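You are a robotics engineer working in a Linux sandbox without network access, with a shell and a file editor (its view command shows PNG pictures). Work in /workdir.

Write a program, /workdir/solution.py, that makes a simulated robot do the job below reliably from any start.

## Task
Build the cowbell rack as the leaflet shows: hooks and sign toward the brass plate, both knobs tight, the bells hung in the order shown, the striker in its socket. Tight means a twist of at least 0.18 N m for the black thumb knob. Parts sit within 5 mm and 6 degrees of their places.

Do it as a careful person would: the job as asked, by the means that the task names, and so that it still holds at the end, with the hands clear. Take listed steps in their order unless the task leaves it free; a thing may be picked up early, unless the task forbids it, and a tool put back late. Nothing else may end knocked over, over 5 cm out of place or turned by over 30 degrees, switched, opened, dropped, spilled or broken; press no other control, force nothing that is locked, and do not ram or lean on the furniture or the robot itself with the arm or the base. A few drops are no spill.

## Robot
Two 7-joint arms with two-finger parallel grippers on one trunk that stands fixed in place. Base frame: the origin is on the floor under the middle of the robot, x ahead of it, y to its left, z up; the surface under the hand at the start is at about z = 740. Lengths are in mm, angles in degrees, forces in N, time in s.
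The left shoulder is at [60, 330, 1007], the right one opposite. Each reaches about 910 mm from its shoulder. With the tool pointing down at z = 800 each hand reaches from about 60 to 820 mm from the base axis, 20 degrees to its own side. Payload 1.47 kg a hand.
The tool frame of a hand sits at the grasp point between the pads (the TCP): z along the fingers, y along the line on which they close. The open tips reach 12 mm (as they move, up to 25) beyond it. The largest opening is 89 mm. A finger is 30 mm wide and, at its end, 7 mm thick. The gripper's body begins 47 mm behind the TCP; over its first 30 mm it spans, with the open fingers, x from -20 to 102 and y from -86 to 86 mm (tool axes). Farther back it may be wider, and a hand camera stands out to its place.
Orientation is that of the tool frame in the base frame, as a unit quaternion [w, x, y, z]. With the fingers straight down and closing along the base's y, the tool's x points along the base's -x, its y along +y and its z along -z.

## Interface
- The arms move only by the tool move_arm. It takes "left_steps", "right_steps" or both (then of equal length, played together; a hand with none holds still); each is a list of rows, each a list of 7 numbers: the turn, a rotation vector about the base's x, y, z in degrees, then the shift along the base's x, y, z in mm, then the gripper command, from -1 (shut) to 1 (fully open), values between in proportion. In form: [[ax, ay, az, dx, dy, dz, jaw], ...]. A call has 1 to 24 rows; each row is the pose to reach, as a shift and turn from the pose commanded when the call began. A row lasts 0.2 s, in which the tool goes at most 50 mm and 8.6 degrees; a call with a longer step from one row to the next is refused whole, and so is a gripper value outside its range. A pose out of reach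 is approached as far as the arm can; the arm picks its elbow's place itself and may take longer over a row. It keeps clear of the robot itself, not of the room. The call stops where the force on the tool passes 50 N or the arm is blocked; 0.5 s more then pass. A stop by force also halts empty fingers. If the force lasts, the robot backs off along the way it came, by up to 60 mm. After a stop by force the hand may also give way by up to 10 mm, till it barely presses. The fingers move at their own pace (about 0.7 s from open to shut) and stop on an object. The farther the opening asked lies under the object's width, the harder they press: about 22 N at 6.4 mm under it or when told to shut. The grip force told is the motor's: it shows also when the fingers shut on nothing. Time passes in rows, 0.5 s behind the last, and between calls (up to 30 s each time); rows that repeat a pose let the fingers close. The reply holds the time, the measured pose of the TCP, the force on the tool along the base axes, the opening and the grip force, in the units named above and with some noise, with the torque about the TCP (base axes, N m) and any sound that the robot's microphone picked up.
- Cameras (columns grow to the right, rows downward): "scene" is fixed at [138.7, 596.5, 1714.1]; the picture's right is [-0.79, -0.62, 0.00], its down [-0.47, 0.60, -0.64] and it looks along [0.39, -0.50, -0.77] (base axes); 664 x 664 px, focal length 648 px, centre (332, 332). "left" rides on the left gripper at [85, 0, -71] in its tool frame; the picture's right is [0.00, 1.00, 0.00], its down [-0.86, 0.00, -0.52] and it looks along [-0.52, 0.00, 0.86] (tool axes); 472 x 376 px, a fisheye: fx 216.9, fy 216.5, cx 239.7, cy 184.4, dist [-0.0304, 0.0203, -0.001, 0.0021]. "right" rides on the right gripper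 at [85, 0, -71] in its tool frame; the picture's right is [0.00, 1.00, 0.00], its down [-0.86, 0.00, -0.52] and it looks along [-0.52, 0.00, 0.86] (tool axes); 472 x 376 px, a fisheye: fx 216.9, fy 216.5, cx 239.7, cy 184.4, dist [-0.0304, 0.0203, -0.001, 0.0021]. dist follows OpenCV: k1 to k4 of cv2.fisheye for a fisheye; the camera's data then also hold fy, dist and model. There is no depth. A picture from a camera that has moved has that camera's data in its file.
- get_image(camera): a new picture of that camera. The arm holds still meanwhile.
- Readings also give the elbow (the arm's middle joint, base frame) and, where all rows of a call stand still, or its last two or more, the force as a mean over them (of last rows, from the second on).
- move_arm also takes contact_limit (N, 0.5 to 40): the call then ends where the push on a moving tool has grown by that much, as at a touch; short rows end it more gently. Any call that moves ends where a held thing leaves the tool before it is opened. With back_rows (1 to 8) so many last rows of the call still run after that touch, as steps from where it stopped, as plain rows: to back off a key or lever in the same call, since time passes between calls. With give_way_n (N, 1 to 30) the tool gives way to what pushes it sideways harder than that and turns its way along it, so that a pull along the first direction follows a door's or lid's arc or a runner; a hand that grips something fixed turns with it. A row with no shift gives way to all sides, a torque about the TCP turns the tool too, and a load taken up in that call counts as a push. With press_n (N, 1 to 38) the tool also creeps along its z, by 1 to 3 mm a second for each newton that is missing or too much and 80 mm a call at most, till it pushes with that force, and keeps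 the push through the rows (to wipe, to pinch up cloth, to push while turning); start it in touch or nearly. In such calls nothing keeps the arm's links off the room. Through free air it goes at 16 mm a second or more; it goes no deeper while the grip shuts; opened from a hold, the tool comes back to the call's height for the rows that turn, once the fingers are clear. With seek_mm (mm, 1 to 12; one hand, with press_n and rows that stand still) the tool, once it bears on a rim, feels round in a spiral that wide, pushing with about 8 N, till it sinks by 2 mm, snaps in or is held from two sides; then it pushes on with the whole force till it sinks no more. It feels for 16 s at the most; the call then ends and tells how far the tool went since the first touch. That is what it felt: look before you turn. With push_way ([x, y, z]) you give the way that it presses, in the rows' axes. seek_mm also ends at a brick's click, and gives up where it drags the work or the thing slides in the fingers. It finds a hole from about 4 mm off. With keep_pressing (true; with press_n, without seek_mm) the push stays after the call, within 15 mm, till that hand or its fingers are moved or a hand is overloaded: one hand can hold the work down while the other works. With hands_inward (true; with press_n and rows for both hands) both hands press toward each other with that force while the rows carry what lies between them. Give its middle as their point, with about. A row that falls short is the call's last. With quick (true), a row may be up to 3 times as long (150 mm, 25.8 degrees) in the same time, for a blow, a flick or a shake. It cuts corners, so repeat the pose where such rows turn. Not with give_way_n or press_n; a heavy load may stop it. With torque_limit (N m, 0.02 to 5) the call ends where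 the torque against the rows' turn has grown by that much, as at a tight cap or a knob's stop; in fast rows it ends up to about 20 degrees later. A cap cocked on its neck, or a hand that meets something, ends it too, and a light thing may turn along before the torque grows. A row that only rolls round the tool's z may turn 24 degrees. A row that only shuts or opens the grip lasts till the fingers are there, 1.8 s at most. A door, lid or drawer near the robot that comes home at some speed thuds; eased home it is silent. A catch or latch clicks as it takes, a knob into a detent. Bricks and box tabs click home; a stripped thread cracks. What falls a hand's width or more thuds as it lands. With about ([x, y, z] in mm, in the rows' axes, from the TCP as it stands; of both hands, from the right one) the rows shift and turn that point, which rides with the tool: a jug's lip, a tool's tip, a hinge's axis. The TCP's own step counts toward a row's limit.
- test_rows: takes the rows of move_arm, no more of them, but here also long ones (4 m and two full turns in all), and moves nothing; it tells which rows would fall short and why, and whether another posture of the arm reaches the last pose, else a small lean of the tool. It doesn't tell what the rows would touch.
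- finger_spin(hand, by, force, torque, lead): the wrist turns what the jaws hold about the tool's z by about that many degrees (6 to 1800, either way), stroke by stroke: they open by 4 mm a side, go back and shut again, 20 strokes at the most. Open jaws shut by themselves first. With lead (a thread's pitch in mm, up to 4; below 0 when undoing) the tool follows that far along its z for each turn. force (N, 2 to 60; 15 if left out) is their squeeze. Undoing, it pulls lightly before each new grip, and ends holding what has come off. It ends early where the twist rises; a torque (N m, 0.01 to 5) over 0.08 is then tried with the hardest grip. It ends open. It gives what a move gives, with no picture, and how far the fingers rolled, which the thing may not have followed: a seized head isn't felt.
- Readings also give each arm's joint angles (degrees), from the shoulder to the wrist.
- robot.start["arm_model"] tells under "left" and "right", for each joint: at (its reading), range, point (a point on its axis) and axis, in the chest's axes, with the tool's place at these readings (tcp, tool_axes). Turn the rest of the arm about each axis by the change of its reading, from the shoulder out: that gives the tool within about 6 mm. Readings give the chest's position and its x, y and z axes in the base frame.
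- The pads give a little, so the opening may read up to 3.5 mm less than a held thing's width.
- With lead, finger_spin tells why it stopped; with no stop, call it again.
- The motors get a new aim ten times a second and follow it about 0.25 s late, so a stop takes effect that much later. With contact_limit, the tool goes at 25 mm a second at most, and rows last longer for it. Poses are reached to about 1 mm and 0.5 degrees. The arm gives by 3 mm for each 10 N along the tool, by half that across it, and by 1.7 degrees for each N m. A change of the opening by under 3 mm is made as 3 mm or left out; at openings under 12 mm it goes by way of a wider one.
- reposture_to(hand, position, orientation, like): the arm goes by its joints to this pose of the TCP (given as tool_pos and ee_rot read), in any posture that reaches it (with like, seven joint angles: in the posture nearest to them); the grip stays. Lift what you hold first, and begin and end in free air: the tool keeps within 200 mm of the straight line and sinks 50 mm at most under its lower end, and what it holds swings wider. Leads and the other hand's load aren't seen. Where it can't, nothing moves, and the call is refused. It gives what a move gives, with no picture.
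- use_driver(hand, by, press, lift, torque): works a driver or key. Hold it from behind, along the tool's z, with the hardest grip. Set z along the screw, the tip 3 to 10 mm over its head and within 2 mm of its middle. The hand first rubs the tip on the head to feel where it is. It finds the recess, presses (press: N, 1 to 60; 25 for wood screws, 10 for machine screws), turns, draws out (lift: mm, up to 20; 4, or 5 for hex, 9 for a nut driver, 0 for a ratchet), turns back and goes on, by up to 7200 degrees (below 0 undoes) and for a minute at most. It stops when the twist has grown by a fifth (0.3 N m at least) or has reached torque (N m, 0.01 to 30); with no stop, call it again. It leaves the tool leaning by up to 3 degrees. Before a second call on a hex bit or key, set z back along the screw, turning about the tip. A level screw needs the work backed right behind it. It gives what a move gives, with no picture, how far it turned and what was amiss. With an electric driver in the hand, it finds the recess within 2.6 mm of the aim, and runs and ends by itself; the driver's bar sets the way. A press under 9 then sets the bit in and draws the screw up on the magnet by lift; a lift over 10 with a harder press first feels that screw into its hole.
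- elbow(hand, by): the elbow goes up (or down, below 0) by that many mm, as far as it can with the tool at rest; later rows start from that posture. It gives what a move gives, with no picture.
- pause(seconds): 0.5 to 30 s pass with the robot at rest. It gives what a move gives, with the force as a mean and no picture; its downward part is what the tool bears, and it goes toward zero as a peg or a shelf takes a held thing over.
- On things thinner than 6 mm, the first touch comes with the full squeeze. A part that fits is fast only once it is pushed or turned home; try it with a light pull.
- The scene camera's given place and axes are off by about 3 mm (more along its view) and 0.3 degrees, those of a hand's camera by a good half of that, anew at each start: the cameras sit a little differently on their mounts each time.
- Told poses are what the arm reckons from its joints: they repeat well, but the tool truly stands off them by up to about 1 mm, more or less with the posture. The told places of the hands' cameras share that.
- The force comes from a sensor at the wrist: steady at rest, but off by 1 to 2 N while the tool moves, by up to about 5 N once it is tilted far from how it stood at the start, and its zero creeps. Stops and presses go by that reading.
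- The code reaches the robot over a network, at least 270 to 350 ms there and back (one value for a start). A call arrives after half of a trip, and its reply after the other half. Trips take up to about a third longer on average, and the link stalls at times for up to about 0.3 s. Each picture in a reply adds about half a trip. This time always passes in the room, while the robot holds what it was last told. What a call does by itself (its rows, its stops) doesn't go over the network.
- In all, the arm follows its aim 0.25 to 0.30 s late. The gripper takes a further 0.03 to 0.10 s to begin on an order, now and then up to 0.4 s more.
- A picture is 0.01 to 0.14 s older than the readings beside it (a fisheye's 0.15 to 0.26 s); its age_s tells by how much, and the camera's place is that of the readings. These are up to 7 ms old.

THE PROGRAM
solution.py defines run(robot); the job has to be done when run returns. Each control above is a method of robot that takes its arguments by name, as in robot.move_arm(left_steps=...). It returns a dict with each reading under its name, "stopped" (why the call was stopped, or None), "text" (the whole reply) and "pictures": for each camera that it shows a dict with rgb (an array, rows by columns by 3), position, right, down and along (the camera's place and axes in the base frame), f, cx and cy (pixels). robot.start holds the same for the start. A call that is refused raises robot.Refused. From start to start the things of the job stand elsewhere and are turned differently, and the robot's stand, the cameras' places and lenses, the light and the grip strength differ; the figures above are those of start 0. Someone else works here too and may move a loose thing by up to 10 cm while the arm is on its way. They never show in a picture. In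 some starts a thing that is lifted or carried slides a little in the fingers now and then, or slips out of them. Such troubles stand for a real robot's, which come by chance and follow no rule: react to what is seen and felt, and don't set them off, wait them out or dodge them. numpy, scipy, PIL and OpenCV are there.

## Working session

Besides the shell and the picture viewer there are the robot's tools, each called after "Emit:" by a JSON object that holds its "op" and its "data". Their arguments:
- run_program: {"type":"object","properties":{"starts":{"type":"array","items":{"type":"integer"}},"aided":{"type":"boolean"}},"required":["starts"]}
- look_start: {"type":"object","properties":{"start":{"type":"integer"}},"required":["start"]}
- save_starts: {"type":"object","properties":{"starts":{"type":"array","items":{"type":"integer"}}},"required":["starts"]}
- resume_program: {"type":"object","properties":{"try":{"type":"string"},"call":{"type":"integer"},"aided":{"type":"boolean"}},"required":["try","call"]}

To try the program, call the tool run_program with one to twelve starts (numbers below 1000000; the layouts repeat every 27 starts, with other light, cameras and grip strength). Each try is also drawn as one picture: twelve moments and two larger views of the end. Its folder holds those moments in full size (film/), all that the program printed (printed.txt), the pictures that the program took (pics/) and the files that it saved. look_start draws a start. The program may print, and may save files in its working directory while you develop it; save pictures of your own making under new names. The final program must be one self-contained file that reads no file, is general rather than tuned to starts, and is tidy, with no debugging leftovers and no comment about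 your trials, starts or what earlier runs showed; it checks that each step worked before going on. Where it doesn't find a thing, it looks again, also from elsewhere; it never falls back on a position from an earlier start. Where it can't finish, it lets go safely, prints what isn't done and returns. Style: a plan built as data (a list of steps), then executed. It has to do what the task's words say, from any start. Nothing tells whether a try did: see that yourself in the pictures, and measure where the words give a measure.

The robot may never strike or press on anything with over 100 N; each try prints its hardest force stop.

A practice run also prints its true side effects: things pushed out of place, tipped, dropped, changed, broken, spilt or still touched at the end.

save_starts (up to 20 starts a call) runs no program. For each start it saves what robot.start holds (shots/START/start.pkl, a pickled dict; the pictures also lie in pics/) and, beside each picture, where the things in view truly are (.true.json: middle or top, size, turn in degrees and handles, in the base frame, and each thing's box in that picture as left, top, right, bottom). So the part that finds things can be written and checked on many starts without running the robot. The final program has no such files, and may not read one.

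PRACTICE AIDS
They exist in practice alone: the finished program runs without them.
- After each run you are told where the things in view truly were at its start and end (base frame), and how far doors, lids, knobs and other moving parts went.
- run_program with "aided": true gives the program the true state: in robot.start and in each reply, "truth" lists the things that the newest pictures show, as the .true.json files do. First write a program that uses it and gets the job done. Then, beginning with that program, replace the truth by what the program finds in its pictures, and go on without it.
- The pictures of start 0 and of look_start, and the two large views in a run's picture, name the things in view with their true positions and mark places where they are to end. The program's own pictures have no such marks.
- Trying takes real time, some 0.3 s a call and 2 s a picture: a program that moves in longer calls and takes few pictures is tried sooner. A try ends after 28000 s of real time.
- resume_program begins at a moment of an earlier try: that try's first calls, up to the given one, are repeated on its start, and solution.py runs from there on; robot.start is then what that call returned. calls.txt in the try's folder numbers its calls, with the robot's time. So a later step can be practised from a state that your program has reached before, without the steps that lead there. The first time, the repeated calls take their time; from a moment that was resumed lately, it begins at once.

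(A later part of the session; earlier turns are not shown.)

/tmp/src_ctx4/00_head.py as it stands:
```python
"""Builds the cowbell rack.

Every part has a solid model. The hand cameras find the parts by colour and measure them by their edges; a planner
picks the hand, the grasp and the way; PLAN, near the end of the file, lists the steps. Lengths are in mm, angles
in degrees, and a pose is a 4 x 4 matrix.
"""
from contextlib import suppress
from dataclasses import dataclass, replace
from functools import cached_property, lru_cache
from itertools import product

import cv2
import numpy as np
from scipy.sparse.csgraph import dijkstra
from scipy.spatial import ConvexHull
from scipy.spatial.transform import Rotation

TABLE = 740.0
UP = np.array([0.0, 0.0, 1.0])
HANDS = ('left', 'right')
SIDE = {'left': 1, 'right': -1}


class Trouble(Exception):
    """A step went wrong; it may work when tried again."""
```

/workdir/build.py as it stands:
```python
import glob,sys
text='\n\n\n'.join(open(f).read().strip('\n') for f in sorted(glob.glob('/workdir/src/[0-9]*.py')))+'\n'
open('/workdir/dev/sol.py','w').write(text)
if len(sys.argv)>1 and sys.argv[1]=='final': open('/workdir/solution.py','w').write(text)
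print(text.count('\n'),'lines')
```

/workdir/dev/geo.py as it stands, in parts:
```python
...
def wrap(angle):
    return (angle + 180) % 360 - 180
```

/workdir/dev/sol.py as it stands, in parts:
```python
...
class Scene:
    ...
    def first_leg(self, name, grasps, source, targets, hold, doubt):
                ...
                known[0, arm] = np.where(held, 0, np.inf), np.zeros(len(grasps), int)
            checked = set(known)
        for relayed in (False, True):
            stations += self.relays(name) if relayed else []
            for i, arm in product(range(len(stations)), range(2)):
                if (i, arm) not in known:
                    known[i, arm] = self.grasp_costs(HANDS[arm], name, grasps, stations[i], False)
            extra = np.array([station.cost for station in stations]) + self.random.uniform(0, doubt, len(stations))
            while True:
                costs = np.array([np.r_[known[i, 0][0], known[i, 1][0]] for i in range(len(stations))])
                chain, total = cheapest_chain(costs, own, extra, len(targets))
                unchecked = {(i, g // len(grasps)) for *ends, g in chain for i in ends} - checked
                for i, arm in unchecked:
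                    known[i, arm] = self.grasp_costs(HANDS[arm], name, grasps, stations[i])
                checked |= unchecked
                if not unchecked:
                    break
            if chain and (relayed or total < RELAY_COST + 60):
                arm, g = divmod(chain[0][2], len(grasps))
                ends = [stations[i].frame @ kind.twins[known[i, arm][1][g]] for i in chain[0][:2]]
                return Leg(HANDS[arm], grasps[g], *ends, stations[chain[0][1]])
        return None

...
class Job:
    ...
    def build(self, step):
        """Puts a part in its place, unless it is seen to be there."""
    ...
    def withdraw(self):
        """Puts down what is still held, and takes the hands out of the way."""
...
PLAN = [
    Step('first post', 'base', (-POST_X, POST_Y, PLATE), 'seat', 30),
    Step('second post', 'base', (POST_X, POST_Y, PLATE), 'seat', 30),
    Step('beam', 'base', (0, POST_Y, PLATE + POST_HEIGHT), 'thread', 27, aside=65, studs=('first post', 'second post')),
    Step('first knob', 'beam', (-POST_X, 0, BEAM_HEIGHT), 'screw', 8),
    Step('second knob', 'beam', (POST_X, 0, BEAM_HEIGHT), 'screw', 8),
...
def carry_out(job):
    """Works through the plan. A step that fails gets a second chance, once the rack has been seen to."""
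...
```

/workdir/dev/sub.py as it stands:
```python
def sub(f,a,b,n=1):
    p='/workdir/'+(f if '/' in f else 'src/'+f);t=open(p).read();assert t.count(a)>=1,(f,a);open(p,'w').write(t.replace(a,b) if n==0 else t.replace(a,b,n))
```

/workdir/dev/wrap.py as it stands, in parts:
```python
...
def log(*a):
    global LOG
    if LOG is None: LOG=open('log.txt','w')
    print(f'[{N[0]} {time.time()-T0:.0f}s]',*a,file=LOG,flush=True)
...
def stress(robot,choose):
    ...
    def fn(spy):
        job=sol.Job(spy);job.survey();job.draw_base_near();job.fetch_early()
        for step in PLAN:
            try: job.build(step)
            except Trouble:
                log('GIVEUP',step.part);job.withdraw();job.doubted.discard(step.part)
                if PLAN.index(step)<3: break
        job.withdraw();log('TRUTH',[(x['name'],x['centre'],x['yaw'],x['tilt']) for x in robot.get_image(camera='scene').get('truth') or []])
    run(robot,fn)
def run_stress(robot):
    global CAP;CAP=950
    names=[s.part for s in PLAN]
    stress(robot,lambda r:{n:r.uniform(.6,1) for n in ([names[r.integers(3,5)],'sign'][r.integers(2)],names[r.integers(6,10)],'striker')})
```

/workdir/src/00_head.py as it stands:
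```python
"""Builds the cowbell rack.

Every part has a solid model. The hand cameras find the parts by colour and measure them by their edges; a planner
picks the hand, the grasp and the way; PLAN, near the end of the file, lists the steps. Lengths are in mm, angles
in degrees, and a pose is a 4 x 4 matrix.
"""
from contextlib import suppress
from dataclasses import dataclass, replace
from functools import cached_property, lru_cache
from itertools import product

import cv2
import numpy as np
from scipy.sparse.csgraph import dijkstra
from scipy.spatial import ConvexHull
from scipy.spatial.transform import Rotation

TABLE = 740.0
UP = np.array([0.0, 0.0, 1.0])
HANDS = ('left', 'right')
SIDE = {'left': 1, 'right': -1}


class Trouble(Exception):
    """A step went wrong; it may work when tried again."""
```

```bash
cd /workdir; cat src/20_shapes.py
```

```text
# ---------------------------------------------------------------------------------------------------- solid models

def ring(half_x, half_y, z, at=(0, 0), bevel=0.0):
    """A level rectangle, with cut corners if bevelled."""
    a, b = half_x, half_y
    corners = [(a, b - bevel), (a - bevel, b), (bevel - a, b), (-a, b - bevel)] if bevel else [(a, b), (-a, b)]
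    corners += [(-x, -y) for x, y in corners]
    return np.array([(at[0] + x, at[1] + y, z) for x, y in corners], float)


def circle(centre, radius, axis=UP, sides=16):
    axis = unit(axis)
    across = unit(np.cross((0, 1, 0) if abs(axis[2]) > 0.9 else UP, axis))
    angles = np.arange(sides)[:, None] * 2 * np.pi / sides
    return centre + radius * (np.cos(angles) * across + np.sin(angles) * np.cross(axis, across))


def box(colour, half_x, half_y, low, high, at=(0, 0)):
    return colour, ring(half_x, half_y, low, at), ring(half_x, half_y, high, at)


def rod(colour, a, b, radius, end_radius=None, sides=16):
    axis = np.subtract(b, a)
    return colour, circle(a, radius, axis, sides), circle(b, end_radius or radius, axis, sides)


def spindle(colour, *profile):
    """Solids turned about z, from (z, radius) pairs."""
    return [rod(colour, (0, 0, low), (0, 0, high), a, b, 20) for (low, a), (high, b) in zip(profile, profile[1:])]


class Shape:
    """Convex solids, each a colour and two rings that it is spanned between, and outlines drawn on their tops.

    The first solid is the main one; its middle is the core.
    """

    def __init__(self, solids, marks=(), front=None):
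        self.solids, self.marks, self.front = solids, marks, front
        self.corners = np.vstack([np.vstack(rings) for _, *rings in solids])
        self.middle = (self.corners.min(0) + self.corners.max(0)) / 2
        self.radius = length(self.corners - self.middle).max()
        self.core = np.vstack(solids[0][1:]).mean(0)
        self.faces = []
        for _, low, high in solids:
            next_low, next_high = np.roll(low, -1, 0), np.roll(high, -1, 0)
            normals = unit(np.vstack([np.cross(next_high - low, high - next_low),
                                      np.cross(low, next_low).sum(0), np.cross(high, next_high).sum(0)]))
            spots = np.vstack([(low + next_high) / 2, low[0], high[0]])
            normals *= np.sign(dot(normals, spots - (low + high).mean(0) / 2))[:, None]
            self.faces.append(np.c_[normals, dot(normals, spots)])
        self.planes = np.vstack(self.faces)
        self.first_plane = np.cumsum([0] + [len(faces) for faces in self.faces[:-1]])

    def distance(self, points):
        """About how far the points lie outside."""
        heights = points @ self.planes[:, :3].T - self.planes[:, 3]
        return np.maximum.reduceat(heights, self.first_plane, 1).min(1)

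    def hides(self, eye, points, margin=0.0):
        """Which points the shape, grown by the margin, hides from the eye; all in its own frame."""
        rays, hidden = points - eye, np.zeros(len(points), bool)
        nearest = np.clip(rays @ (self.middle - eye) / dot(rays, rays), 0, 1)[:, None] * rays + eye
        close = length(nearest - self.middle) < self.radius + 2 * abs(margin)
        rate = rays[close] @ self.planes[:, :3].T
        crossing = (self.planes[:, 3] + margin - self.planes[:, :3] @ eye) / np.where(rate == 0, 1e-12, rate)
        enter = np.maximum.reduceat(np.where(rate < 0, crossing, 0), self.first_plane, 1)
        leave = np.minimum.reduceat(np.where(rate >= 0, crossing, 1), self.first_plane, 1)
        hidden[close] = np.any(np.maximum(enter, 0) < np.minimum(leave, 1), 1)
        return hidden

    @cached_property
    def parts(self):
        """For each of its colours, the shape of the solids that show it."""
        return {colour: Shape([solid for solid in self.solids if colour in (solid[0], self.front)])
                for colour in {self.front, *(solid[0] for solid in self.solids)} - {None}}

    @cached_property
    def boxes(self):
        """The frames and half sizes of boxes round the solids."""
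        frames, halves = [], []
        for (_, *rings), faces in zip(self.solids, self.faces):
            z = faces[-1, :3]
            y = unit(np.cross(z, (1, 0, 0) if abs(z[0]) < 0.9 else UP))
            axes = np.c_[np.cross(y, z), y, z]
            corners = np.vstack(rings) @ axes
            frames.append(pose(axes @ (corners.max(0) + corners.min(0)) / 2, axes))
            halves.append(np.ptp(corners, axis=0) / 2)
        return np.array(frames), np.array(halves)

    @cached_property
    def edges(self):
        """Points along the edges: place, step to the next, the normals on both sides, and if it is a crease."""
        joined = {}
        for (_, low, high), faces in zip(self.solids, self.faces):
            normals = faces[:, :3]
            for i in range(len(low)):
                for a, b, other in ((low[i - 1], low[i], -2), (high[i - 1], high[i], -1), (low[i], high[i], i)):
                    key = tuple(np.round(a + b, 2))
                    joined[key] = a, b, normals[:-2][i - 1], joined[key][2] if key in joined else normals[other]
        lines = list(joined.values())
        creased = [a @ b < 0.68 for _, _, a, b in lines]
        for outline in self.marks:
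            lines += [(a, b, UP, UP) for a, b in zip(outline, np.roll(outline, -1, 0))]
            creased += [True] * len(outline)
        start, end, first, second = (np.array(column) for column in zip(*lines))
        counts = np.ceil(length(end - start) / np.clip(self.radius / 30, 2, 5)).astype(int)
        line = np.repeat(np.arange(len(lines)), counts)
        steps = ((end - start) / counts[:, None])[line]
        places = start[line] + steps * np.concatenate([np.arange(n) + 0.5 for n in counts])[:, None]
        return places, steps, first[line], second[line], np.array(creased)[line]

    @cached_property
    def skin(self):
        """Points spread over the surface, in no order: place, normal and the colour's layer."""
        random, samples = np.random.default_rng(0), []
        hulls = [ConvexHull(np.vstack(rings)) for _, *rings in self.solids]
        for (colour, *_), hull in zip(self.solids, hulls):
            a, b, c = triangles = hull.points[hull.simplices.T]
            areas = length(np.cross(b - a, c - a))
            count = int(10 + (200 + 2 * self.radius) * hull.area / sum(other.area for other in hulls)) if colour else 0
            chosen = np.searchsorted(np.cumsum(areas) / areas.sum(), (np.arange(count) + 0.5) / count)
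            places = np.einsum('nk,knj->nj', random.dirichlet((2, 2, 2), count), triangles[:, chosen])
            for place, normal in zip(places, hull.equations[chosen, :3]):
                samples.append((place, normal, self.front if self.front and normal[1] < -0.9 else colour))
        places, normals, colours = (np.array(column) for column in zip(*samples))
        outer = random.permutation(np.flatnonzero(self.distance(places + 0.3 * normals) > 0))
        return places[outer], normals[outer], np.array([LAYER[colour] for colour in colours[outer]])


@dataclass(eq=False)
class Pinch:
    """A place where a part can be held: its middle, the axis that the jaws close on, and the width there.

    The jaws come in wider than that by `play`.
    """
    centre: tuple
    axis: int
    width: float
    cost: float = 0.0
    taper: float = 0.0
    play: float = 18.0

    @property
    def opening(self):
        return round(self.width + self.play)

    def holds(self, width):
        """Whether shut jaws that stand this wide have the part."""
        return -5 - self.taper < width - self.width < 3


@dataclass(eq=False)
class Kind:
    """A kind of thing that looks the same `folds` times round its z.

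    It stands upright or lies on a side named in `downs`. In the poses `doubles` it has the same outline too.
    """
    shape: Shape
    folds: int = 1
    downs: tuple = ()
    pinches: tuple = ()
    doubles: tuple = ()

    @cached_property
    def twins(self):
        return pose(axes=turn(np.outer(np.arange(self.folds), UP) * 360 / self.folds))

    @cached_property
    def rests(self):
        """Its poses on a level surface at z = 0, with its core over the origin; upright first."""
        rests = []
        for down in ((0, 0, -1), *self.downs):
            axes = turn((180, 0, 0) if down[2] == 1 else swing(unit(down), -UP))
            x, y, _ = axes @ self.shape.core
            rests.append(pose((-x, -y, -(self.shape.corners @ axes[2]).min()), axes))
        return rests

    def twin_near(self, frame, other):
        """Of the poses that look like this one, the one that is turned most like the other."""
        if self.folds == ROUND:
            return pose(frame[:3, 3], turn(swing(other[:3, 2], frame[:3, 2])) @ other[:3, :3])
        twins = frame @ self.twins
        return twins[np.argmax(np.einsum('nij,ij->n', twins[:, :3, :3], other[:3, :3]))]


PLATE, SOCKET_TOP, POST_HEIGHT, BEAM_HEIGHT, SLOT_TOP = 20.0, 50.0, 150.0, 18.0, 27.0
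PLATE_BOUNDS = np.array([(-195, -62), (195, 62)])
POST_X, POST_Y = 168.0, 22.3
STRIKER_AT = (173.1, -43.8)
HOOKS_X, HOOK_TIP_Y, HOOK_Z = (-111.0, -37.0, 37.0, 111.0), -54.5, 9.0
ROUND = 24


def base_kind():
    sockets = [(x, POST_Y) for x in (-POST_X, POST_X)]
    solids = [box('slate', 195, 62, 0, 19.2), box('yellow', 45, 8, 19.2, 20.4, (0, -52)),
              rod('black', (*STRIKER_AT, 19.2), (*STRIKER_AT, 48), 11)]
    solids += [box('black', 15.3, 15.3, 19.2, SOCKET_TOP, at) for at in sockets]
    return Kind(Shape(solids, [ring(13.1, 13.1, SOCKET_TOP, at) for at in sockets] + [circle((*STRIKER_AT, 48), 8.2)]))


def beam_kind():
    solids = [box('wood', 190, 14, 0, BEAM_HEIGHT), box('wood', 76.1, 12, BEAM_HEIGHT, SLOT_TOP)]
    for x in HOOKS_X:
        solids += [rod('yellow', (x, -14, HOOK_Z), (x, -23.2, HOOK_Z), 5, sides=10),
                   rod('yellow', (x, -23.2, HOOK_Z), (x, HOOK_TIP_Y, HOOK_Z), 2.5, sides=10),
                   rod('yellow', (x, HOOK_TIP_Y, HOOK_Z), (x, HOOK_TIP_Y, 16), 2.5, sides=10)]
    marks = [ring(71.2, 7.5, SLOT_TOP)] + [circle((x, 0, BEAM_HEIGHT), 3.7, sides=10) for x in (-POST_X, POST_X)]
    return Kind(Shape(solids, marks), 1, ((0, 1, 0), (0, 0, 1)), (Pinch((0, 0, 10), 1, 28),))


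def bell_kind(colour, mouth, shoulder, top):
    """A cowbell, from the half sizes of its mouth and its shoulder and the height of its loop."""
    body = top - 27.5
    solids = [(colour, ring(*mouth, 0, bevel=5.1), ring(*shoulder, body, bevel=4.1))]
    for side in (-1, 1):
        roof = [np.array([(x, -5, z), (x, 5, z), (x, 5, z - 2.2), (x, -5, z - 2.2)])
                for x, z in ((side * 13.3, top - 7.8), (0, top))]
        solids += [box(colour, 1.1, 5, body, top - 8.8, (side * 12.2, 0)), (colour, *roof)]
    slopes = np.subtract(mouth, shoulder) / body
    pinches = [Pinch((0, 0, top - 15), 0, 26.6)]
    pinches += [Pinch((0, 0, body - 16), axis, 2 * mouth[axis], 80, 2 * slopes[axis] * body) for axis in (0, 1)]
    return Kind(Shape(solids), 2, ((0, 1, slopes[1]), (1, 0, slopes[0])), pinches)


def leaflet_kind():
    slope = pose((0, -96, 8), turn((-30, 0, 0)))
    board = ('paper', *(carry(slope, ring(210, 1.5, z, (0, 1.5))) for z in (0, 297)))
    return Kind(Shape([board, box('paper', 210, 96, 0, 3)]))


POST = Kind(Shape([box('wood', 11, 11, 0, POST_HEIGHT), rod(None, (0, 0, POST_HEIGHT), (0, 0, 177), 3, sides=10)]),
            4, ((1, 0, 0),), (Pinch((0, 0, 128), 1, 22), Pinch((0, 0, 95), 1, 22, 20)))
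KNOB = Kind(Shape(spindle('black', (0, 14), (16, 14), (22, 7.8))), ROUND, ((1, 0, 0), (0, 0, 1)),
            (Pinch((0, 0, 9), 1, 28), Pinch((0, 0, 11), 2, 22, 90), *(Pinch((0, 0, z), 1, 28, 90) for z in (6, 14.5))))
KINDS = {
    'leaflet': leaflet_kind(),
    'base': base_kind(),
    'holder': Kind(Shape([box('wood', 90, 30, 0, 12), rod('wood', (0, 0, 12), (0, 0, 38), 10),
                          *(box('wood', 16.8, 16.8, 12, 38, (x, 0)) for x in (-60, 60))]), 2),
    'beam': beam_kind(),
    'first post': POST,
    'second post': POST,
    'striker': Kind(Shape([rod('wood', (0, 0, 0), (0, 0, 86), 6, sides=12),
                           *spindle('red', (86, 7), (87.5, 10.5), (91, 12), (101, 12), (104.5, 10.5), (106, 7))]),
                    ROUND, ((1, 0, -0.066),), (Pinch((0, 0, 96), 1, 24), Pinch((0, 0, 62), 1, 12, 40))),
    'sign': Kind(Shape([box('wood', 70, 6, 0, 50)], front='white'), 1, ((1, 0, 0), (-1, 0, 0), (0, 1, 0), (0, -1, 0)),
                 (Pinch((0, 0, 34), 1, 12), *(Pinch((x, 0, 34), 1, 12, 30) for x in (-30, 30)),
                  *(Pinch((x, 0, 25), 2, 50, 40) for x in (-30, 30))), (pose(50 * UP, turn((0, 180, 0))),)),
    'red bell': bell_kind('red', (31, 21.2), (22.6, 14), 83),
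    'yellow bell': bell_kind('yellow', (27.7, 19), (20.2, 12.5), 76.6),
    'green bell': bell_kind('green', (24.3, 16.5), (17.6, 10.8), 70.8),
    'white bell': bell_kind('white', (21.5, 14.7), (16, 9.8), 65.7),
    'first knob': KNOB,
    'second knob': KNOB,
}
```

```bash
cd /workdir; cat src/45_search.py; grep -n "SURE" src/00_head.py src/40_vision.py | head
```

```text
SURE, LIKELY = 0.59, 0.45
RANDOM = np.vstack([np.zeros(6), np.random.default_rng(0).normal(size=(1500, 6))])


def edges_met(views, name, frame, things):
    """How much edge the views show of a thing at this pose, and how much they should."""
    total = np.zeros(2)
    for view in views:
        found = view.edges(KINDS[name].shape, frame, view.frame, screens_of(without(things, name)), 2)
        if found:
            offsets, strength, weight = found[2:]
            total += weight @ (strength * np.exp(-offsets ** 2)).max(1), weight.sum()
    return total


def colours_met(views, name, frame, things):
    """How much colour the views show of a thing at this pose, how much they should, and its share that is in sight."""
    shape, screens, total = KINDS[name].shape, screens_of(without(things, name)), np.zeros(3)
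    places, normals, layers = shape.skin
    for view in views:
        eye = view.frame
        facing = dot(unit(carry(inverse(frame), eye[:3, 3]) - places), normals).clip(0)
        pixels, seen = view.shows(carry(frame, places), eye, [(shape, frame, -0.15), *screens])
        nearness = min(1.0, 300 / length(eye[:3, 3] - carry(frame, shape.middle))) ** 2
        shown = nearness * facing * seen
        total += shown @ view.pick(view.colours, pixels, layers), shown.sum(), shown.sum() / facing.sum()
    return total


def agreement(views, name, frame, things):
    """How well the views bear out a thing at this pose, from 0 to 1."""
    colour, edge = colours_met(views, name, frame, things), edges_met(views, name, frame, things)
    return np.sqrt(colour[0] / (colour[1] + 2) * edge[0] / (edge[1] + 2)) * min(colour[2] / 0.1, 1)


def ranked(views, evidence, shape, frames, count=None):
    """Poses of a shape, those first that the colours in the views speak for most at so many of its points."""
    places, normals, layers = (values[:count] for values in shape.skin)
    scores, says = np.zeros(len(frames)), np.full(len(frames), 0.6 * len(places))
    for batch in np.array_split(np.arange(len(frames)), len(frames) * len(places) // 50000 + 1):
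        axes = frames[batch, :3, :3].transpose(0, 2, 1)
        points, outward = places @ axes + frames[batch, None, :3, 3], normals @ axes
        for view, gains in zip(views, evidence):
            facing = 0.2 + np.einsum('npi,npi->np', unit(view.frame[:3, 3] - points), outward).clip(0)
            pixels = view.project(points, view.frame)
            scores[batch] += dot(facing, view.pick(gains, pixels, layers))
            says[batch] += dot(facing, view.pick(gains, pixels, -1))
    return frames[np.argsort(-scores / says)]


def likeliest(views, evidence, shape, frames):
    """Of many poses of a shape, the three best that are not alike."""
    for count, keep in ((12, len(frames) // 20 + 1000), (60, 300), (None, 100)):
        frames = ranked(views, evidence, shape, frames, count)[:keep]
    chosen, corners = [], np.c_[shape.corners, np.ones(len(shape.corners))]
    while len(frames) and len(chosen) < 3:
        chosen.append(frames[0])
        frames = frames[length((frames - frames[0]) @ corners.T, 1).max(1) > 8 + shape.radius / 10]
    return chosen


def best_fit(views, guesses, things, reach=5):
    """Of several guesses at one thing, the fitted pose that agrees best with the views, and how well it does."""
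    found = []
    for guess in guesses:
        frame = fit(views, [guess], things, reach=reach + (reach > 3) * guess.shape.radius // 40)[0]
        found.append((frame, agreement(views, guess.name, frame, {**things, **guess.placed(frame)})))
    return best_of(*found)


def best_of(*found):
    return max(found, key=lambda option: option[1])


def track(views, guess, things, table):
    """Measures a thing that is at or near its guessed pose; only clear evidence moves it far from there."""
    others = without(things, *guess.placed(guess.frame))
    still, drawn = best_fit(views, [guess], others, 3), best_fit(views, [guess], others)
    frame, score = drawn if drawn[1] > still[1] + 0.03 else still
    if score < SURE + 0.15:
        near = guess.moved(RANDOM * [2 * free * (free > 1) for free in guess.freedom])
        frames = likeliest(views, [view.evidence(others, table) for view in views], guess.shape, near)
        moved = best_fit(views, [replace(guess, frame=frame) for frame in frames], others)
        frame, score = moved if moved[1] > max(score + 0.08, SURE - 0.05) else (frame, score)
    return KINDS[guess.name].twin_near(frame, guess.frame), score


def track_held(views, guess, things, table):
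    """Measures a thing in the fingers: it may have slid down, along its anchor's z, or more seldom swung."""
    others = without(things, guess.name)
    slides = [replace(guess, frame=shifted(guess.frame, by * guess.anchor[:3, 2])) for by in (-4, 4, 8)]
    still, slid = best_fit(views, [guess], others, 3), best_fit(views, slides, others, 3)
    best = slid if slid[1] > still[1] + 0.03 else still
    if best[1] < SURE + 0.11:
        swung = track(views, replace(guess, freedom=SWUNG), things, table)
        before, after = (edges_met(views, guess.name, frame, others)[0] for frame, _ in (best, swung))
        best = swung if swung[1] > best[1] + 0.1 and after > 1.1 * before else best
    return best


def sunk(name, frame, things):
    """The share of a thing at this pose that would be inside the others."""
    places, normals, _ = KINDS[name].shape.skin
    points = carry(frame, places - 2 * normals)
    return sum(np.mean(KINDS[other].shape.distance(carry(inverse(at), points)) < -1) for other, at in things.items())


def resting_guesses(views, evidence, name, rest, cells, spacing):
    """The likeliest poses of a thing that rests on one side over one of the cells."""
    kind, shape = KINDS[name], KINDS[name].shape
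    yaws = np.arange(0, 360 / kind.folds if rest is kind.rests[0] else 360, 115 * spacing / shape.radius)
    if name == 'leaflet':
        yaws = yaws[abs(yaws - 270) < 45]
    else:
        points = cells + carry(rest, shape.core)
        picked = [view.pick(gains, view.project(points, view.frame)) for view, gains in zip(views, evidence)]
        gains = sum(values[:, np.unique(shape.skin[2])].max(1) for values in picked) / (1 + sum(picked)[:, -1])
        cells = cells[np.argsort(-gains)[:np.clip(np.sum(gains > 0.1), 20, 900)]]
    frames = likeliest(views, evidence, shape, pose(cells[:, None], turn(np.outer(yaws, UP))).reshape(-1, 4, 4) @ rest)
    if name != 'leaflet':
        core = pose(carry(frames[0], shape.core))
        frames.append(core @ standing(0, 0, 0, 180) @ inverse(core) @ frames[0])
    guesses = [Guess(name, frame) for frame in frames]
    for spread in (1, 0.5):
        nudges = RANDOM[:80] * spread * spacing * np.array([1, 1, 0, 0, 0, 60 / shape.radius])
        guesses = [Guess(name, ranked(views, evidence, shape, guess.moved(nudges))[0]) for guess in guesses]
    return guesses


def leaning_guesses(views, evidence, name, frame):
    """The likeliest poses of a thing that leans on something, somewhere near this pose."""
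    shape = KINDS[name].shape
    for spread in (3, 2, 1, 0.5):
        near = Guess(name, frame).moved(RANDOM * LOOSE * spread)
        lowest = (near[:, 2] @ np.c_[shape.corners, np.ones(len(shape.corners))].T).min(1)
        frames = likeliest(views, evidence, shape, shifted(near, (TABLE - lowest).clip(0)[:, None] * UP))
        frame = frames[0]
    return [Guess(name, frame, LOOSE) for frame in frames]


def search(views, name, others, table, care):
    """Looks for a thing all over the table and the base, on one side after another, and then in other places.

    Without care, the first clear find will do; with a care of 2, it also looks for the thing leaning.
    """
    kind, evidence, best, tried = KINDS[name], [view.evidence(others, table) for view in views], (None, -1.0), []
    spacing = np.clip(kind.shape.radius / 16, 4, 7 if kind.pinches else 12)
    cells = grid(table, spacing)
    if 'base' in others:
        cells[:, 2] += PLATE * (inside(PLATE_BOUNDS, carry(inverse(others['base']), cells)) > 0)
    if 'leaflet' in others:
        cells = cells[inside(((-215, -100), (215, 300)), carry(inverse(others['leaflet']), cells)) < 0]

    def resting(rest, over):
        guesses = resting_guesses(views, evidence, name, rest, over, spacing)
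        guesses = [guess for guess in guesses if sunk(name, guess.frame, others) < 0.2] or guesses[:1]
        first = best_fit(views, guesses, others)
        place, sure = best_of(first, best_fit(views, [Guess(name, first[0])], others))
        return place, sure * np.clip(1.5 - 5 * sunk(name, place, others), 0.1, 1)

    for _ in range(3):
        for rest in kind.rests:
            frame, score = found = resting(rest, cells)
            tried.append(frame)
            if score > max(best[1] + 0.02, LIKELY) and rest is not kind.rests[0]:
                nearest = np.argsort(length(cells - carry(frame, kind.shape.core)))[:100]
                upright = resting(kind.rests[0], cells[nearest])
                found = upright if upright[1] > score - (0.02 if care else 0.07) else found
            best = found if score > best[1] + 0.02 else best
            if best[1] > SURE + 0.1 and not care:
                return best
        if best[1] > SURE + 0.04:
            return best
        for frame in tried:
            cells = cells[length((cells - carry(frame, kind.shape.core))[:, :2]) > 30 + kind.shape.radius / 3]
    for frame in tried[:len(kind.rests)] if care > 1 and kind.pinches else ():
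        frame, score = best_fit(views, leaning_guesses(views, evidence, name, frame), others)
        best = (frame, score) if score > best[1] + 0.06 and sunk(name, frame, others) < 0.1 else best
    return best


def grid(bounds, spacing):
    """Points in a rectangle at the table's height."""
    x, y = np.meshgrid(*(np.arange(low, high, spacing) for low, high in np.transpose(bounds)))
    return np.c_[x.ravel(), y.ravel(), np.full(x.size, TABLE)]


def table_bounds(views):
    """The least and the greatest x and y at which the views show the table."""
    cells = grid(((240, -900), (1200, 900)), 5)
    found, sought = np.zeros((2, len(cells)))
    for view in views:
        pixels = view.project(cells, view.frame)
        seen = view.pick(view.clear, pixels) & (length(cells - view.frame[:3, 3]) < 750)
        found, sought = found + seen * view.pick(view.colours, pixels, LAYER['table']), sought + seen
    bare = cells[found > 0.6 * sought, :2]
    if len(bare) < 5000:
        raise Trouble('the table is not in sight')
    return np.percentile(bare, (0.5, 99.5), 0) + [[-3], [3]]
```

```bash
cd /workdir; cut -c1-200 mock/r21/log.txt | head -30; echo ....; cut -c1-220 mock/r43/log.txt | head -30; echo ...; cut -c1-220 mock/r16/log.txt | grep -v "move_arm" | head -40
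```

```text
[31 1s]  plan first knob  left pinch (0, 0, 9) from [799.7 297.2 768.4   3.    0.5 -10. ] to [ 496.    73.4  768.4 -105.    -9.7    2.6] RELAY
[31 2s]  plan first knob  right pinch (0, 0, 9) from [497.   77.  767.5  45.    0.   -0. ] to [ 572.  -280.2  955.5    6.6    0.    -0. ] 
[31 3s] STEP first knob
[31 3s]  FIND first knob
[38 4s]   track first knob 2 0.00 [ 572.  -280.2  928. ] [ 0.   0.  81.6] moved [0. 0. 0.] [0. 0. 0.] | truth d[  30.3   98.5 -168.7] yaw 0 tilt 0
[38 5s]   search first knob 2 0.85 [ 602.9 -182.5  760. ] [-0.  -0.  -5.9] | truth d[-0.5  0.9 -0.7] yaw 0 tilt 0
[38 19s]  plan first knob  left pinch (0, 0, 14.5) from [ 589.1 -181.1  790.7 -185.9   -5.2  -49.7] to [ 468.2  -93.   770.7 -180.     0.   -50. ] RELAY
[45 20s]   track first knob 1 0.64 [ 605.4 -182.   760. ] [-0.   0.  -5.9] moved [ 2.5  0.5 -0. ] [-0.  0. -0.] | truth d[-3.1  0.3 -0.7] yaw 0 tilt 0
[47 20s]     move_arm left {'contact_limit': 5} [ 591.7 -180.6  790.7] F [0, 0, 0] T [0, 0, 0] w 34.0   
[50 20s]   hold first knob | truth d[-2.8  0.3 -0.7] yaw 0 tilt 0 mount [-1.3  0.2  1.3  0.1 -0.4  0.2]
[50 22s]  plan first knob held left pinch (0, 0, 14.5) from [ 591.7 -180.6  820.7 -185.9   -5.2  -49.7] to [ 468.5  -93.   770.7 -180.     0.   -49.9] RELAY
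[54 23s]   track first knob 1 0.69 [482.9 -93.  770.4] [ 0. -1.  0.] moved [0.7 0.  0.4] [ 0. -1.  0.] | truth d[-3.5 -0.  -1.1] yaw 0 tilt 0
[54 23s]   hold first knob | truth d[-2.8 -0.  -0.9] yaw 0 tilt 0 mount [-1.7  0.2  1.2  0.1 -0.5  0.1]
[55 23s]     move_arm left {'contact_limit': 3} [468.5 -93.  771.4] F [0, 0, 0] T [0, 0, 0] w 27 the force on the tool changed  
[58 23s]   track first knob 1 0.52 [484.7 -94.5 740. ] [0. 0. 0.] moved [ 2.7 -1.5  0. ] [0. 0. 0.] | truth d[-5.5  1.5  0. ] yaw 0 tilt 0
[58 24s]  plan first knob  right pinch (0, 0, 9) from [484.7 -94.5 767.5  45.    0.    0. ] to [ 572.  -280.2  955.5    6.6    0.    -0. ] 
[67 24s]   track first knob 1 0.67 [476.9 -94.9 740. ] [-0.  0. 45.] moved [-7.8 -0.4  0. ] [-0.  0.  0.] | truth d[2.3 1.9 0. ] yaw 0 tilt 0
[69 24s]     move_arm right {'contact_limit': 5} [476.9 -94.9 767.5] F [0, 0, 0] T [0, 0, 0] w 45.99999999999999   
[72 25s]   hold first knob | truth d[ 1.8  1.8 -4.1] yaw 0 tilt 0 mount [-0.1  0.8  0.9 -0.1 -0.   0. ]
[72 25s]  plan first knob held right pinch (0, 0, 9) from [476.9 -94.9 797.5  45.   -0.    0. ] to [ 571.5 -280.3  951.4    6.6    0.    -0.1] 
[76 26s]   track beam 1 0.70 [ 595.6 -114.   910. ] [-0.  -0.  81.6] moved [-1.1  0.  -0. ] [-0. -0.  0.] | truth d[ 1.1 -0.   0. ] yaw 82 tilt 0
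[76 26s]   hold first knob | truth d[ 2.3  0.3 -4.5] yaw 0 tilt 0 beam | truth d[1.3 0.  0. ] yaw 82 tilt 0 mount [ 0.   1.   0.8 -0.1 -0.5 -0.1]
[78 26s]     move_arm right {'contact_limit': 4} [ 570.1 -280.3  961.5] F [0, 0, 0] T [0, 0, 0] w 27 the force on the tool changed  
[79 26s]     move_arm right {'press_n': 6, 'seek_mm': 6, 'push_way': [0, 0, -1]} [ 570.1 -280.3  961.5] F [0, 0, 0] T [0, 0, 0] w 27   
[80 26s] TROUBLE the first knob does not go into its place [(array([ 570.1, -280.3,  976. ]), [0, 0, 0, 0, 0, 0, 0], 27)] 
[80 26s] PRINT Setback: the first knob does not go into its place
[80 26s]  plan first knob held right pinch (0, 0, 9) from [ 570.1 -280.3  976.     6.6    0.    -0.2] to [ 570.1 -280.3  951.     6.6    0.    -0.2] 
[81 26s]   track beam 1 0.70 [ 595.4 -114.   910. ] [-0.  -0.  81.6] moved [ 0.1  0.  -0. ] [-0. -0. -0.] | truth d[ 1.2 -0.   0. ] yaw 82 tilt 0
[81 26s]   hold first knob | truth d[ 2.3  0.3 -4.6] yaw 0 tilt 0 beam | truth d[ 1.3 -0.   0. ] yaw 82 tilt 0 mount [ 0.   1.   0.8 -0.1 -0.5 -0.1]
[83 26s]     move_arm right {'contact_limit': 4} [ 570.  -280.3  961.5] F [0, 0, 0] T [0, 0, 0] w 27 the force on the tool changed  
....
[31 0s]  plan sign  left pinch (0, 0, 34) from [635.  528.  792.5  -8.    0.   -0. ] to [639.3  75.6 980.5 -91.    0.   -0. ] 
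[31 1s] STEP sign
[31 1s]  FIND sign
[36 2s]   track sign 2 0.00 [639.3  75.6 928. ] [ -0.  -0. -91.] moved [0. 0. 0.] [0. 0. 0.] | truth d[  78.2  263.7 -207. ] yaw -88 tilt 0
[36 4s]   search sign 2 0.90 [739.8 328.6 746. ] [-79.5 -50.2  50.2] | truth d[ 0.3 -0.   0. ] yaw -88 tilt 0
[36 4s]  misfit sign 86.05 [-254.7   96.1 -164. ] [ -24.6 -113.8  113.8]
[36 10s]  plan sign  left pinch (30, 0, 25) from [730.1 366.5 764.5  64.6  -0.    0. ] to [622.  552.  764.5  90.   -0.    0. ] RELAY
[40 11s]   track sign 1 0.95 [740.1 328.7 746. ] [-79.5 -50.3  50.3] moved [0.3 0.  0. ] [-0.  0.  0.] | truth d[-0. -0.  0.] yaw -88 tilt 0
[41 11s]     move_arm left {'contact_limit': 5} [730.3 366.5 764.5] F [0, 0, 0] T [0, 0, 0] w 68.0   
[44 11s]   hold sign | truth d[ 0.  0. -0.] yaw -88 tilt 0 mount [ 0.  -0.1 -0.   0.1  0.   0. ]
[44 16s]  plan sign held left pinch (30, 0, 25) from [730.3 366.5 794.5  64.6  -0.    0. ] to [622.  552.  764.5  90.    0.1  -0. ] RELAY
[48 17s]   hold sign | truth d[ 0.  0. -0.] yaw -69 tilt 0 mount [ 0.  -0.1 -0.   0.1  0.   0. ]
[49 17s]     move_arm left {'contact_limit': 3} [622.  552.  764.8] F [0, 0, 0] T [0, 0, 0] w 49 the force on the tool changed  
[52 17s]   track sign 1 0.95 [647.  522.2 746. ] [-69.3 -69.3  69.3] moved [0.  0.2 0. ] [-0.  0. -0.] | truth d[-0.  -0.2  0. ] yaw -69 tilt 0
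[52 17s]  misfit sign 123.13 [-446.6   -0.1 -164. ] [  -1.1  126.8 -126.8]
[52 20s]  plan sign  left pinch (30, 0, 25) from [622.  549.5 768.7  90.   30.   -0. ] to [ 439.3  107.   782.7 -180.    -0.   -60. ] RELAY
[54 20s]   track sign 1 0.95 [647.  522.3 746. ] [-69.3 -69.3  69.3] moved [0.  0.1 0. ] [0. 0. 0.] | truth d[-0.  -0.3  0. ] yaw -69 tilt 0
[55 20s]     move_arm left {'contact_limit': 5} [622.  549.6 768.7] F [0, 0, 0] T [0, 0, 0] w 68.0   
[58 20s]   hold sign | truth d[-0.  -0.1 -0.2] yaw -69 tilt 0 mount [ 0.  -0.1  0.   0.1  0.   0.1]
[58 23s]  plan sign held left pinch (30, 0, 25) from [622.  549.6 798.7  90.   30.   -0. ] to [ 439.6  107.   782.5 -180.     0.   -60.1] RELAY
[64 24s]   hold sign | truth d[ 0.1 -0.  -0.1] yaw -69 tilt 0 mount [ 0.  -0.1 -0.   0.   0.1  0.1]
[65 24s]     move_arm left {'contact_limit': 3} [439.5 107.  782.4] F [0, 0, 0] T [0, 0, 0] w 49 the force on the tool changed  
[68 24s]   track sign 1 0.73 [461.5 132.  810. ] [ 68.9  69.5 -68.9] moved [-0.3 -0.  -0. ] [-0.   0.   0.5] | truth d[ 0.4 -0.   0. ] yaw -69 tilt 0
[68 24s]  misfit sign 57.53 [ -53.3 -178.7 -100. ] [-1.2 90.   1.2]
[68 24s]  plan sign  left pinch (0, 0, 34) from [462.   83.8 821.9 -89.5  50.    0.5] to [639.5  87.5 976.2 -91.  -40.    0.7] 
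[73 25s]   track sign 1 0.91 [461.5 131.5 810. ] [ 68.8  69.6 -68.8] moved [ 0.  -0.5  0. ] [0.  0.  0.1] | truth d[0.3 0.4 0. ] yaw -69 tilt 0
[75 25s]     move_arm left {'contact_limit': 5} [462.   83.4 821.9] F [0, 0, 0] T [0, 0, 0] w 30.0   
[76 25s] MOCK collision -4.4 [462.   83.4 821.9]
[76 25s] MOCK collision -4.4 [462.   83.4 821.9]
[78 25s] TROUBLE the fingers missed the sign [(array([462.6,  35.6, 862. ]), [0, 0, 0, 0, 0, 0, 0], np.float64(30.0))] 
...
[31 1s]  plan sign  left pinch (0, 0, 34) from [635.  528.  792.5  -8.    0.   -0. ] to [639.3  75.6 980.5 -91.    0.   -0. ] 
[31 3s] STEP sign
[31 3s]  FIND sign
[37 5s]   track sign 2 0.79 [671.3  69.1 928. ] [ -0.    0.  -91.2] moved [32.  -6.5 -0. ] [-0.   0.  -0.2] | truth d[-125.8  168.7 -190.5] yaw 117 tilt 0
[37 5s]  misfit sign 8.17 [ 6.  32.1 18. ] [-0.  -0.  -0.2]
[37 5s]  plan sign  left pinch (0, 0, 34) from [671.4  72.3 980.2 -91.2 -10.    0.2] to [639.4  78.8 980.2 -91.  -10.    0.2] 
[43 6s]   track sign 1 0.59 [643.9  62.4 928. ] [ -0.   0. -91.] moved [-27.4  -6.7  -0. ] [0.  0.  0.2] | truth d[ -98.4  175.4 -190.5] yaw 117 tilt 0
[43 6s] TROUBLE the sign has moved [(array([ 671.5,   79.1, 1019. ]), [0, 0, 0, 0, 0, 0, 0], np.float64(30.0))] 
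[43 6s] PRINT Setback: the sign has moved
[43 6s]  misfit sign 3.49 [13.1  4.8 18. ] [-0.  0. -0.]
[49 8s]   inspect sign False 0.19 | truth d[ -98.4  175.4 -190.5] yaw 117 tilt 0
[49 9s]   track sign 2 0.23 [640.6  61.9 929.2] [ -2.4   2.6 -91.1] moved [-1.9 -0.6  1.1] [ 0.2  3.2 -0.1] | truth d[ -96.5  176.  -191.6] yaw 117 tilt 0
[49 9s] TROUBLE the sign is not where it was [(array([ 645.3,   85.7, 1024.4]), [0, 0, 0, 0, 0, 0, 0], np.float64(88.9))] 
[49 9s] PRINT Setback: the sign is not where it was
[49 9s]  FIND sign
[56 11s]   track sign 2 0.06 [639.3  75.3 928. ] [  0.   -0.  -90.6] moved [ 0.1 -0.3 -0. ] [-0.  -0.   0.4] | truth d[ -93.8  162.4 -190.5] yaw 117 tilt 0
[56 16s]   search sign 2 0.74 [540.9 208.9 766. ] [-89.6  10.2 -10.2] | truth d[-1.   4.5 -3.5] yaw 117 tilt 0
[56 16s]  misfit sign 74.80 [-131.6 -100.7 -144. ] [-74.5 -60.4  60.4]
[56 21s]  plan sign  right pinch (-30, 0, 25) from [505.6 242.7 780.2 167.1  -9.  -39. ] to [482.8 202.  851.9   0.   -0.  -50. ] RELAY
[64 24s]   track sign 1 0.38 [545.1 210.3 766. ] [-89.5  11.4 -11.4] moved [ 4.9  1.2 -0. ] [-0.   0.  -1.6] | truth d[-5.9  3.3 -3.5] yaw 117 tilt 0
[69 25s]   track sign 1 0.16 [542.  211.1 797.7] [-89.5  11.4 -11.4] moved [-3.1  0.8  1.7] [-0.  0. -0.] | truth d[-2.9  0.8 -5. ] yaw 126 tilt 0
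[69 25s]   hold sign | truth d[-5.8  1.5  4.5] yaw 126 tilt 0 mount [-0.1  0.4  2.1 -0.1 -0.  -0. ]
[69 30s]  plan sign held right pinch (-30, 0, 25) from [510.8 245.  810.2 165.5 -10.  -38.7] to [450.1 102.  851.7   0.   -0.  -50. ] RELAY
[74 31s]   track sign 1 0.84 [468.1 127.  843.5] [ 63.   78.2 -78.2] moved [-3.9  0.   3.5] [ 0.  12.2  0. ] | truth d[-0.6 -0.   2.5] yaw -60 tilt 0
[74 31s]   hold sign | truth d[-0.6 -0.   2.2] yaw -60 tilt 0 mount [-0.   0.3  2.2 -0.1  0.  -0. ]
[74 31s] TROUBLE the sign has slid in the fingers [(array([450.1, 102. , 881.7]), [0, 0, 0, 0, 0, 0, 0], 49)] 
[74 31s] PRINT Setback: the sign has slid in the fingers
[74 39s]  plan sign held right pinch (-30, 0, 25) from [450.1 102.  881.7   0.   -0.  -50. ] to [ 485.4 -154.3  771.6  120.   -24.1  -13.9] RELAY
[78 40s]   hold sign | truth d[-1.   1.7  1. ] yaw 91 tilt 0 mount [-0.   0.3  2.2 -0.1 -0.  -0.1]
[82 40s]   track sign 1 0.95 [ 480.3 -195.5  746. ] [-80.9  46.7 -46.7] moved [-0. -0. -0.] [-0. -0. -0.] | truth d[-0.9  1.7  0. ] yaw 91 tilt 0
[82 40s]  misfit sign 89.65 [ 273.8 -154.2 -164. ] [-87.6 -24.3  24.3]
[82 44s]  plan sign  right pinch (-30, 0, 25) from [ 485.6 -154.7  768.7  -60.   -26.   -15. ] to [ 487.  -175.3  842.7   90.   -60.     0. ] RELAY
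[86 45s]   track sign 1 0.94 [ 479.2 -193.6  746. ] [-80.9  46.7 -46.7] moved [-1.1  2.  -0. ] [0. 0. 0.] | truth d[ 0.1 -0.3  0. ] yaw 91 tilt 0
[91 45s]   hold sign | truth d[ 0.1 -0.3  2.2] yaw 91 tilt 0 mount [-0.   0.3  2.2 -0.1  0.  -0.1]
[91 49s]  plan sign held right pinch (-30, 0, 25) from [ 484.5 -152.7  798.7  -60.   -26.   -15. ] to [ 482.  -163.2  842.7   90.   -60.    -0. ] RELAY
[95 49s]   hold sign | truth d[ 0.   2.2 -0.3] yaw -127 tilt 0 mount [-0.   0.3  2.2 -0.1  0.  -0.1]
[99 50s]   track sign 1 0.91 [ 507.  -188.1  810. ] [ 127.3    0.  -127.3] moved [ 0.  -0.1  0. ] [-0.  0.  0.] | truth d[-0.   2.3  0. ] yaw -127 tilt 0
[99 50s]  misfit sign 84.67 [ 265.9 -127.7 -100. ] [ 68.5  69.8 -68.5]
[99 54s]  plan sign  left pinch (0, 0, 34) from [ 461.1 -188.1  824.2 -180.     0.   -40. ] to [639.5  89.8 973.9 -91.  -50.    0.9] 
[108 54s]   track sign 1 0.88 [ 506.8 -186.3  810. ] [-127.     0.5  127. ] moved [-0.2  2.   0. ] [ 0.   0.  -0.5] | truth d[0.2 0.3 0. ] yaw -127 tilt 0
```

```bash
cd /workdir; cat /tmp/rec_c.txt /tmp/rec_d.txt | cut -c1-200; pkill -f t_recover; python - <<'E'
import sys; sys.path.insert(0,'dev')
from sub import sub
sub('dev/wrap.py',"""        for step in PLAN:
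            try: job.build(step)
            except Trouble:
                log('GIVEUP',step.part);job.withdraw();job.doubted.discard(step.part)
                if PLAN.index(step)<3: break
""","""        while True:
            try: sol.carry_out(job);break
            except Trouble:
                step=next(s for s in PLAN if s.part not in job.built);log('GIVEUP',step.part);job.withdraw();job.doubted.discard(step.part)
                if PLAN.index(step)<3: break
                PLAN.remove(step)
""")
sub('dev/wrap.py',"""{n:r.uniform(.6,1) for n in ([names[r.integers(3,5)],'sign'][r.integers(2)],names[r.integers(6,10)],'striker')})""",
"""{n:r.uniform(.35,1) for n in (names[[0,1,2,2][r.integers(4)]],[names[r.integers(3,5)],'sign'][r.integers(2)],names[r.integers(6,10)],'striker')})""")
E
python build.py; cat dev/par.sh; cat dev/lx.sh; timeout 560 dev/par.sh dev/mock.py 6 2 7 18 2>&1 | cut -c1-200 | tail
```

```text
16 sign rest 3 tilt 13 [-161  -74] ok calls 133 cpu 81 {'TROU': 5, 'RELA': 5, 'MOCK': 4}
18 white bell rest 1 tilt 0 [ 209 -113] ok calls 69 cpu 39 {'RELA': 5}
2131 lines
#!/bin/bash
# usage: par.sh script a b c ... : splits the arguments over two processes
s=$1; shift; n=$(( ($#+1)/2 )); export OMP_NUM_THREADS=1 OPENBLAS_NUM_THREADS=1
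python $s "${@:1:$n}" > /tmp/a.txt 2>&1 & python $s "${@:$((n+1))}" > /tmp/b.txt 2>&1; wait; cat /tmp/a.txt /tmp/b.txt
#!/bin/bash
# lx.sh start from to [grep-pattern] [width]
dev/lg.sh runs/$1/log.txt "" 100000 300 | awk -F'[][]' -v a=$2 -v b=$3 '$2>=a && $2<=b' | grep -E "${4:-.}" | grep -vE "straighten|reposture" | sed -E 's/ mount \[.*//; s/\[\(\(.*//; s/pinch \(0, 0, ([0-9]+)[.0-9]*\)/p\1/; s/\.0\b//g; s/\. / /g; s/\.\]/]/g; s/\[ /[/g; s/-0\b /0 /g; s/truth //g' | cut -c1-${5:-170}
6 11 calls 288 sim 846 cpu 76 MB 283 {}
2 11 calls 335 sim 961 cpu 96 MB 318 {'RELAY': 4}
7 11 calls 402 sim 1074 cpu 104 MB 289 {'RELAY': 6, 'FIND': 1, 'stroke': 1, 'ASIDE': 1}
18 11 calls 381 sim 1034 cpu 106 MB 320 {'RELAY': 6, 'FIND': 1, 'stroke': 1}
```

```bash
cd /workdir; rm -rf mock/r* mock/[0-9]*; cp -r src /tmp/src_ctx11a; cp -r src v/src_ctx11a; echo "import sys; sys.path.insert(0,'/workdir/dev'); from wrap import run_stress as run" > solution.py; df -h /workdir | tail -1
```

```text
/dev/vda        252G  2.6G   79G   4% /
```

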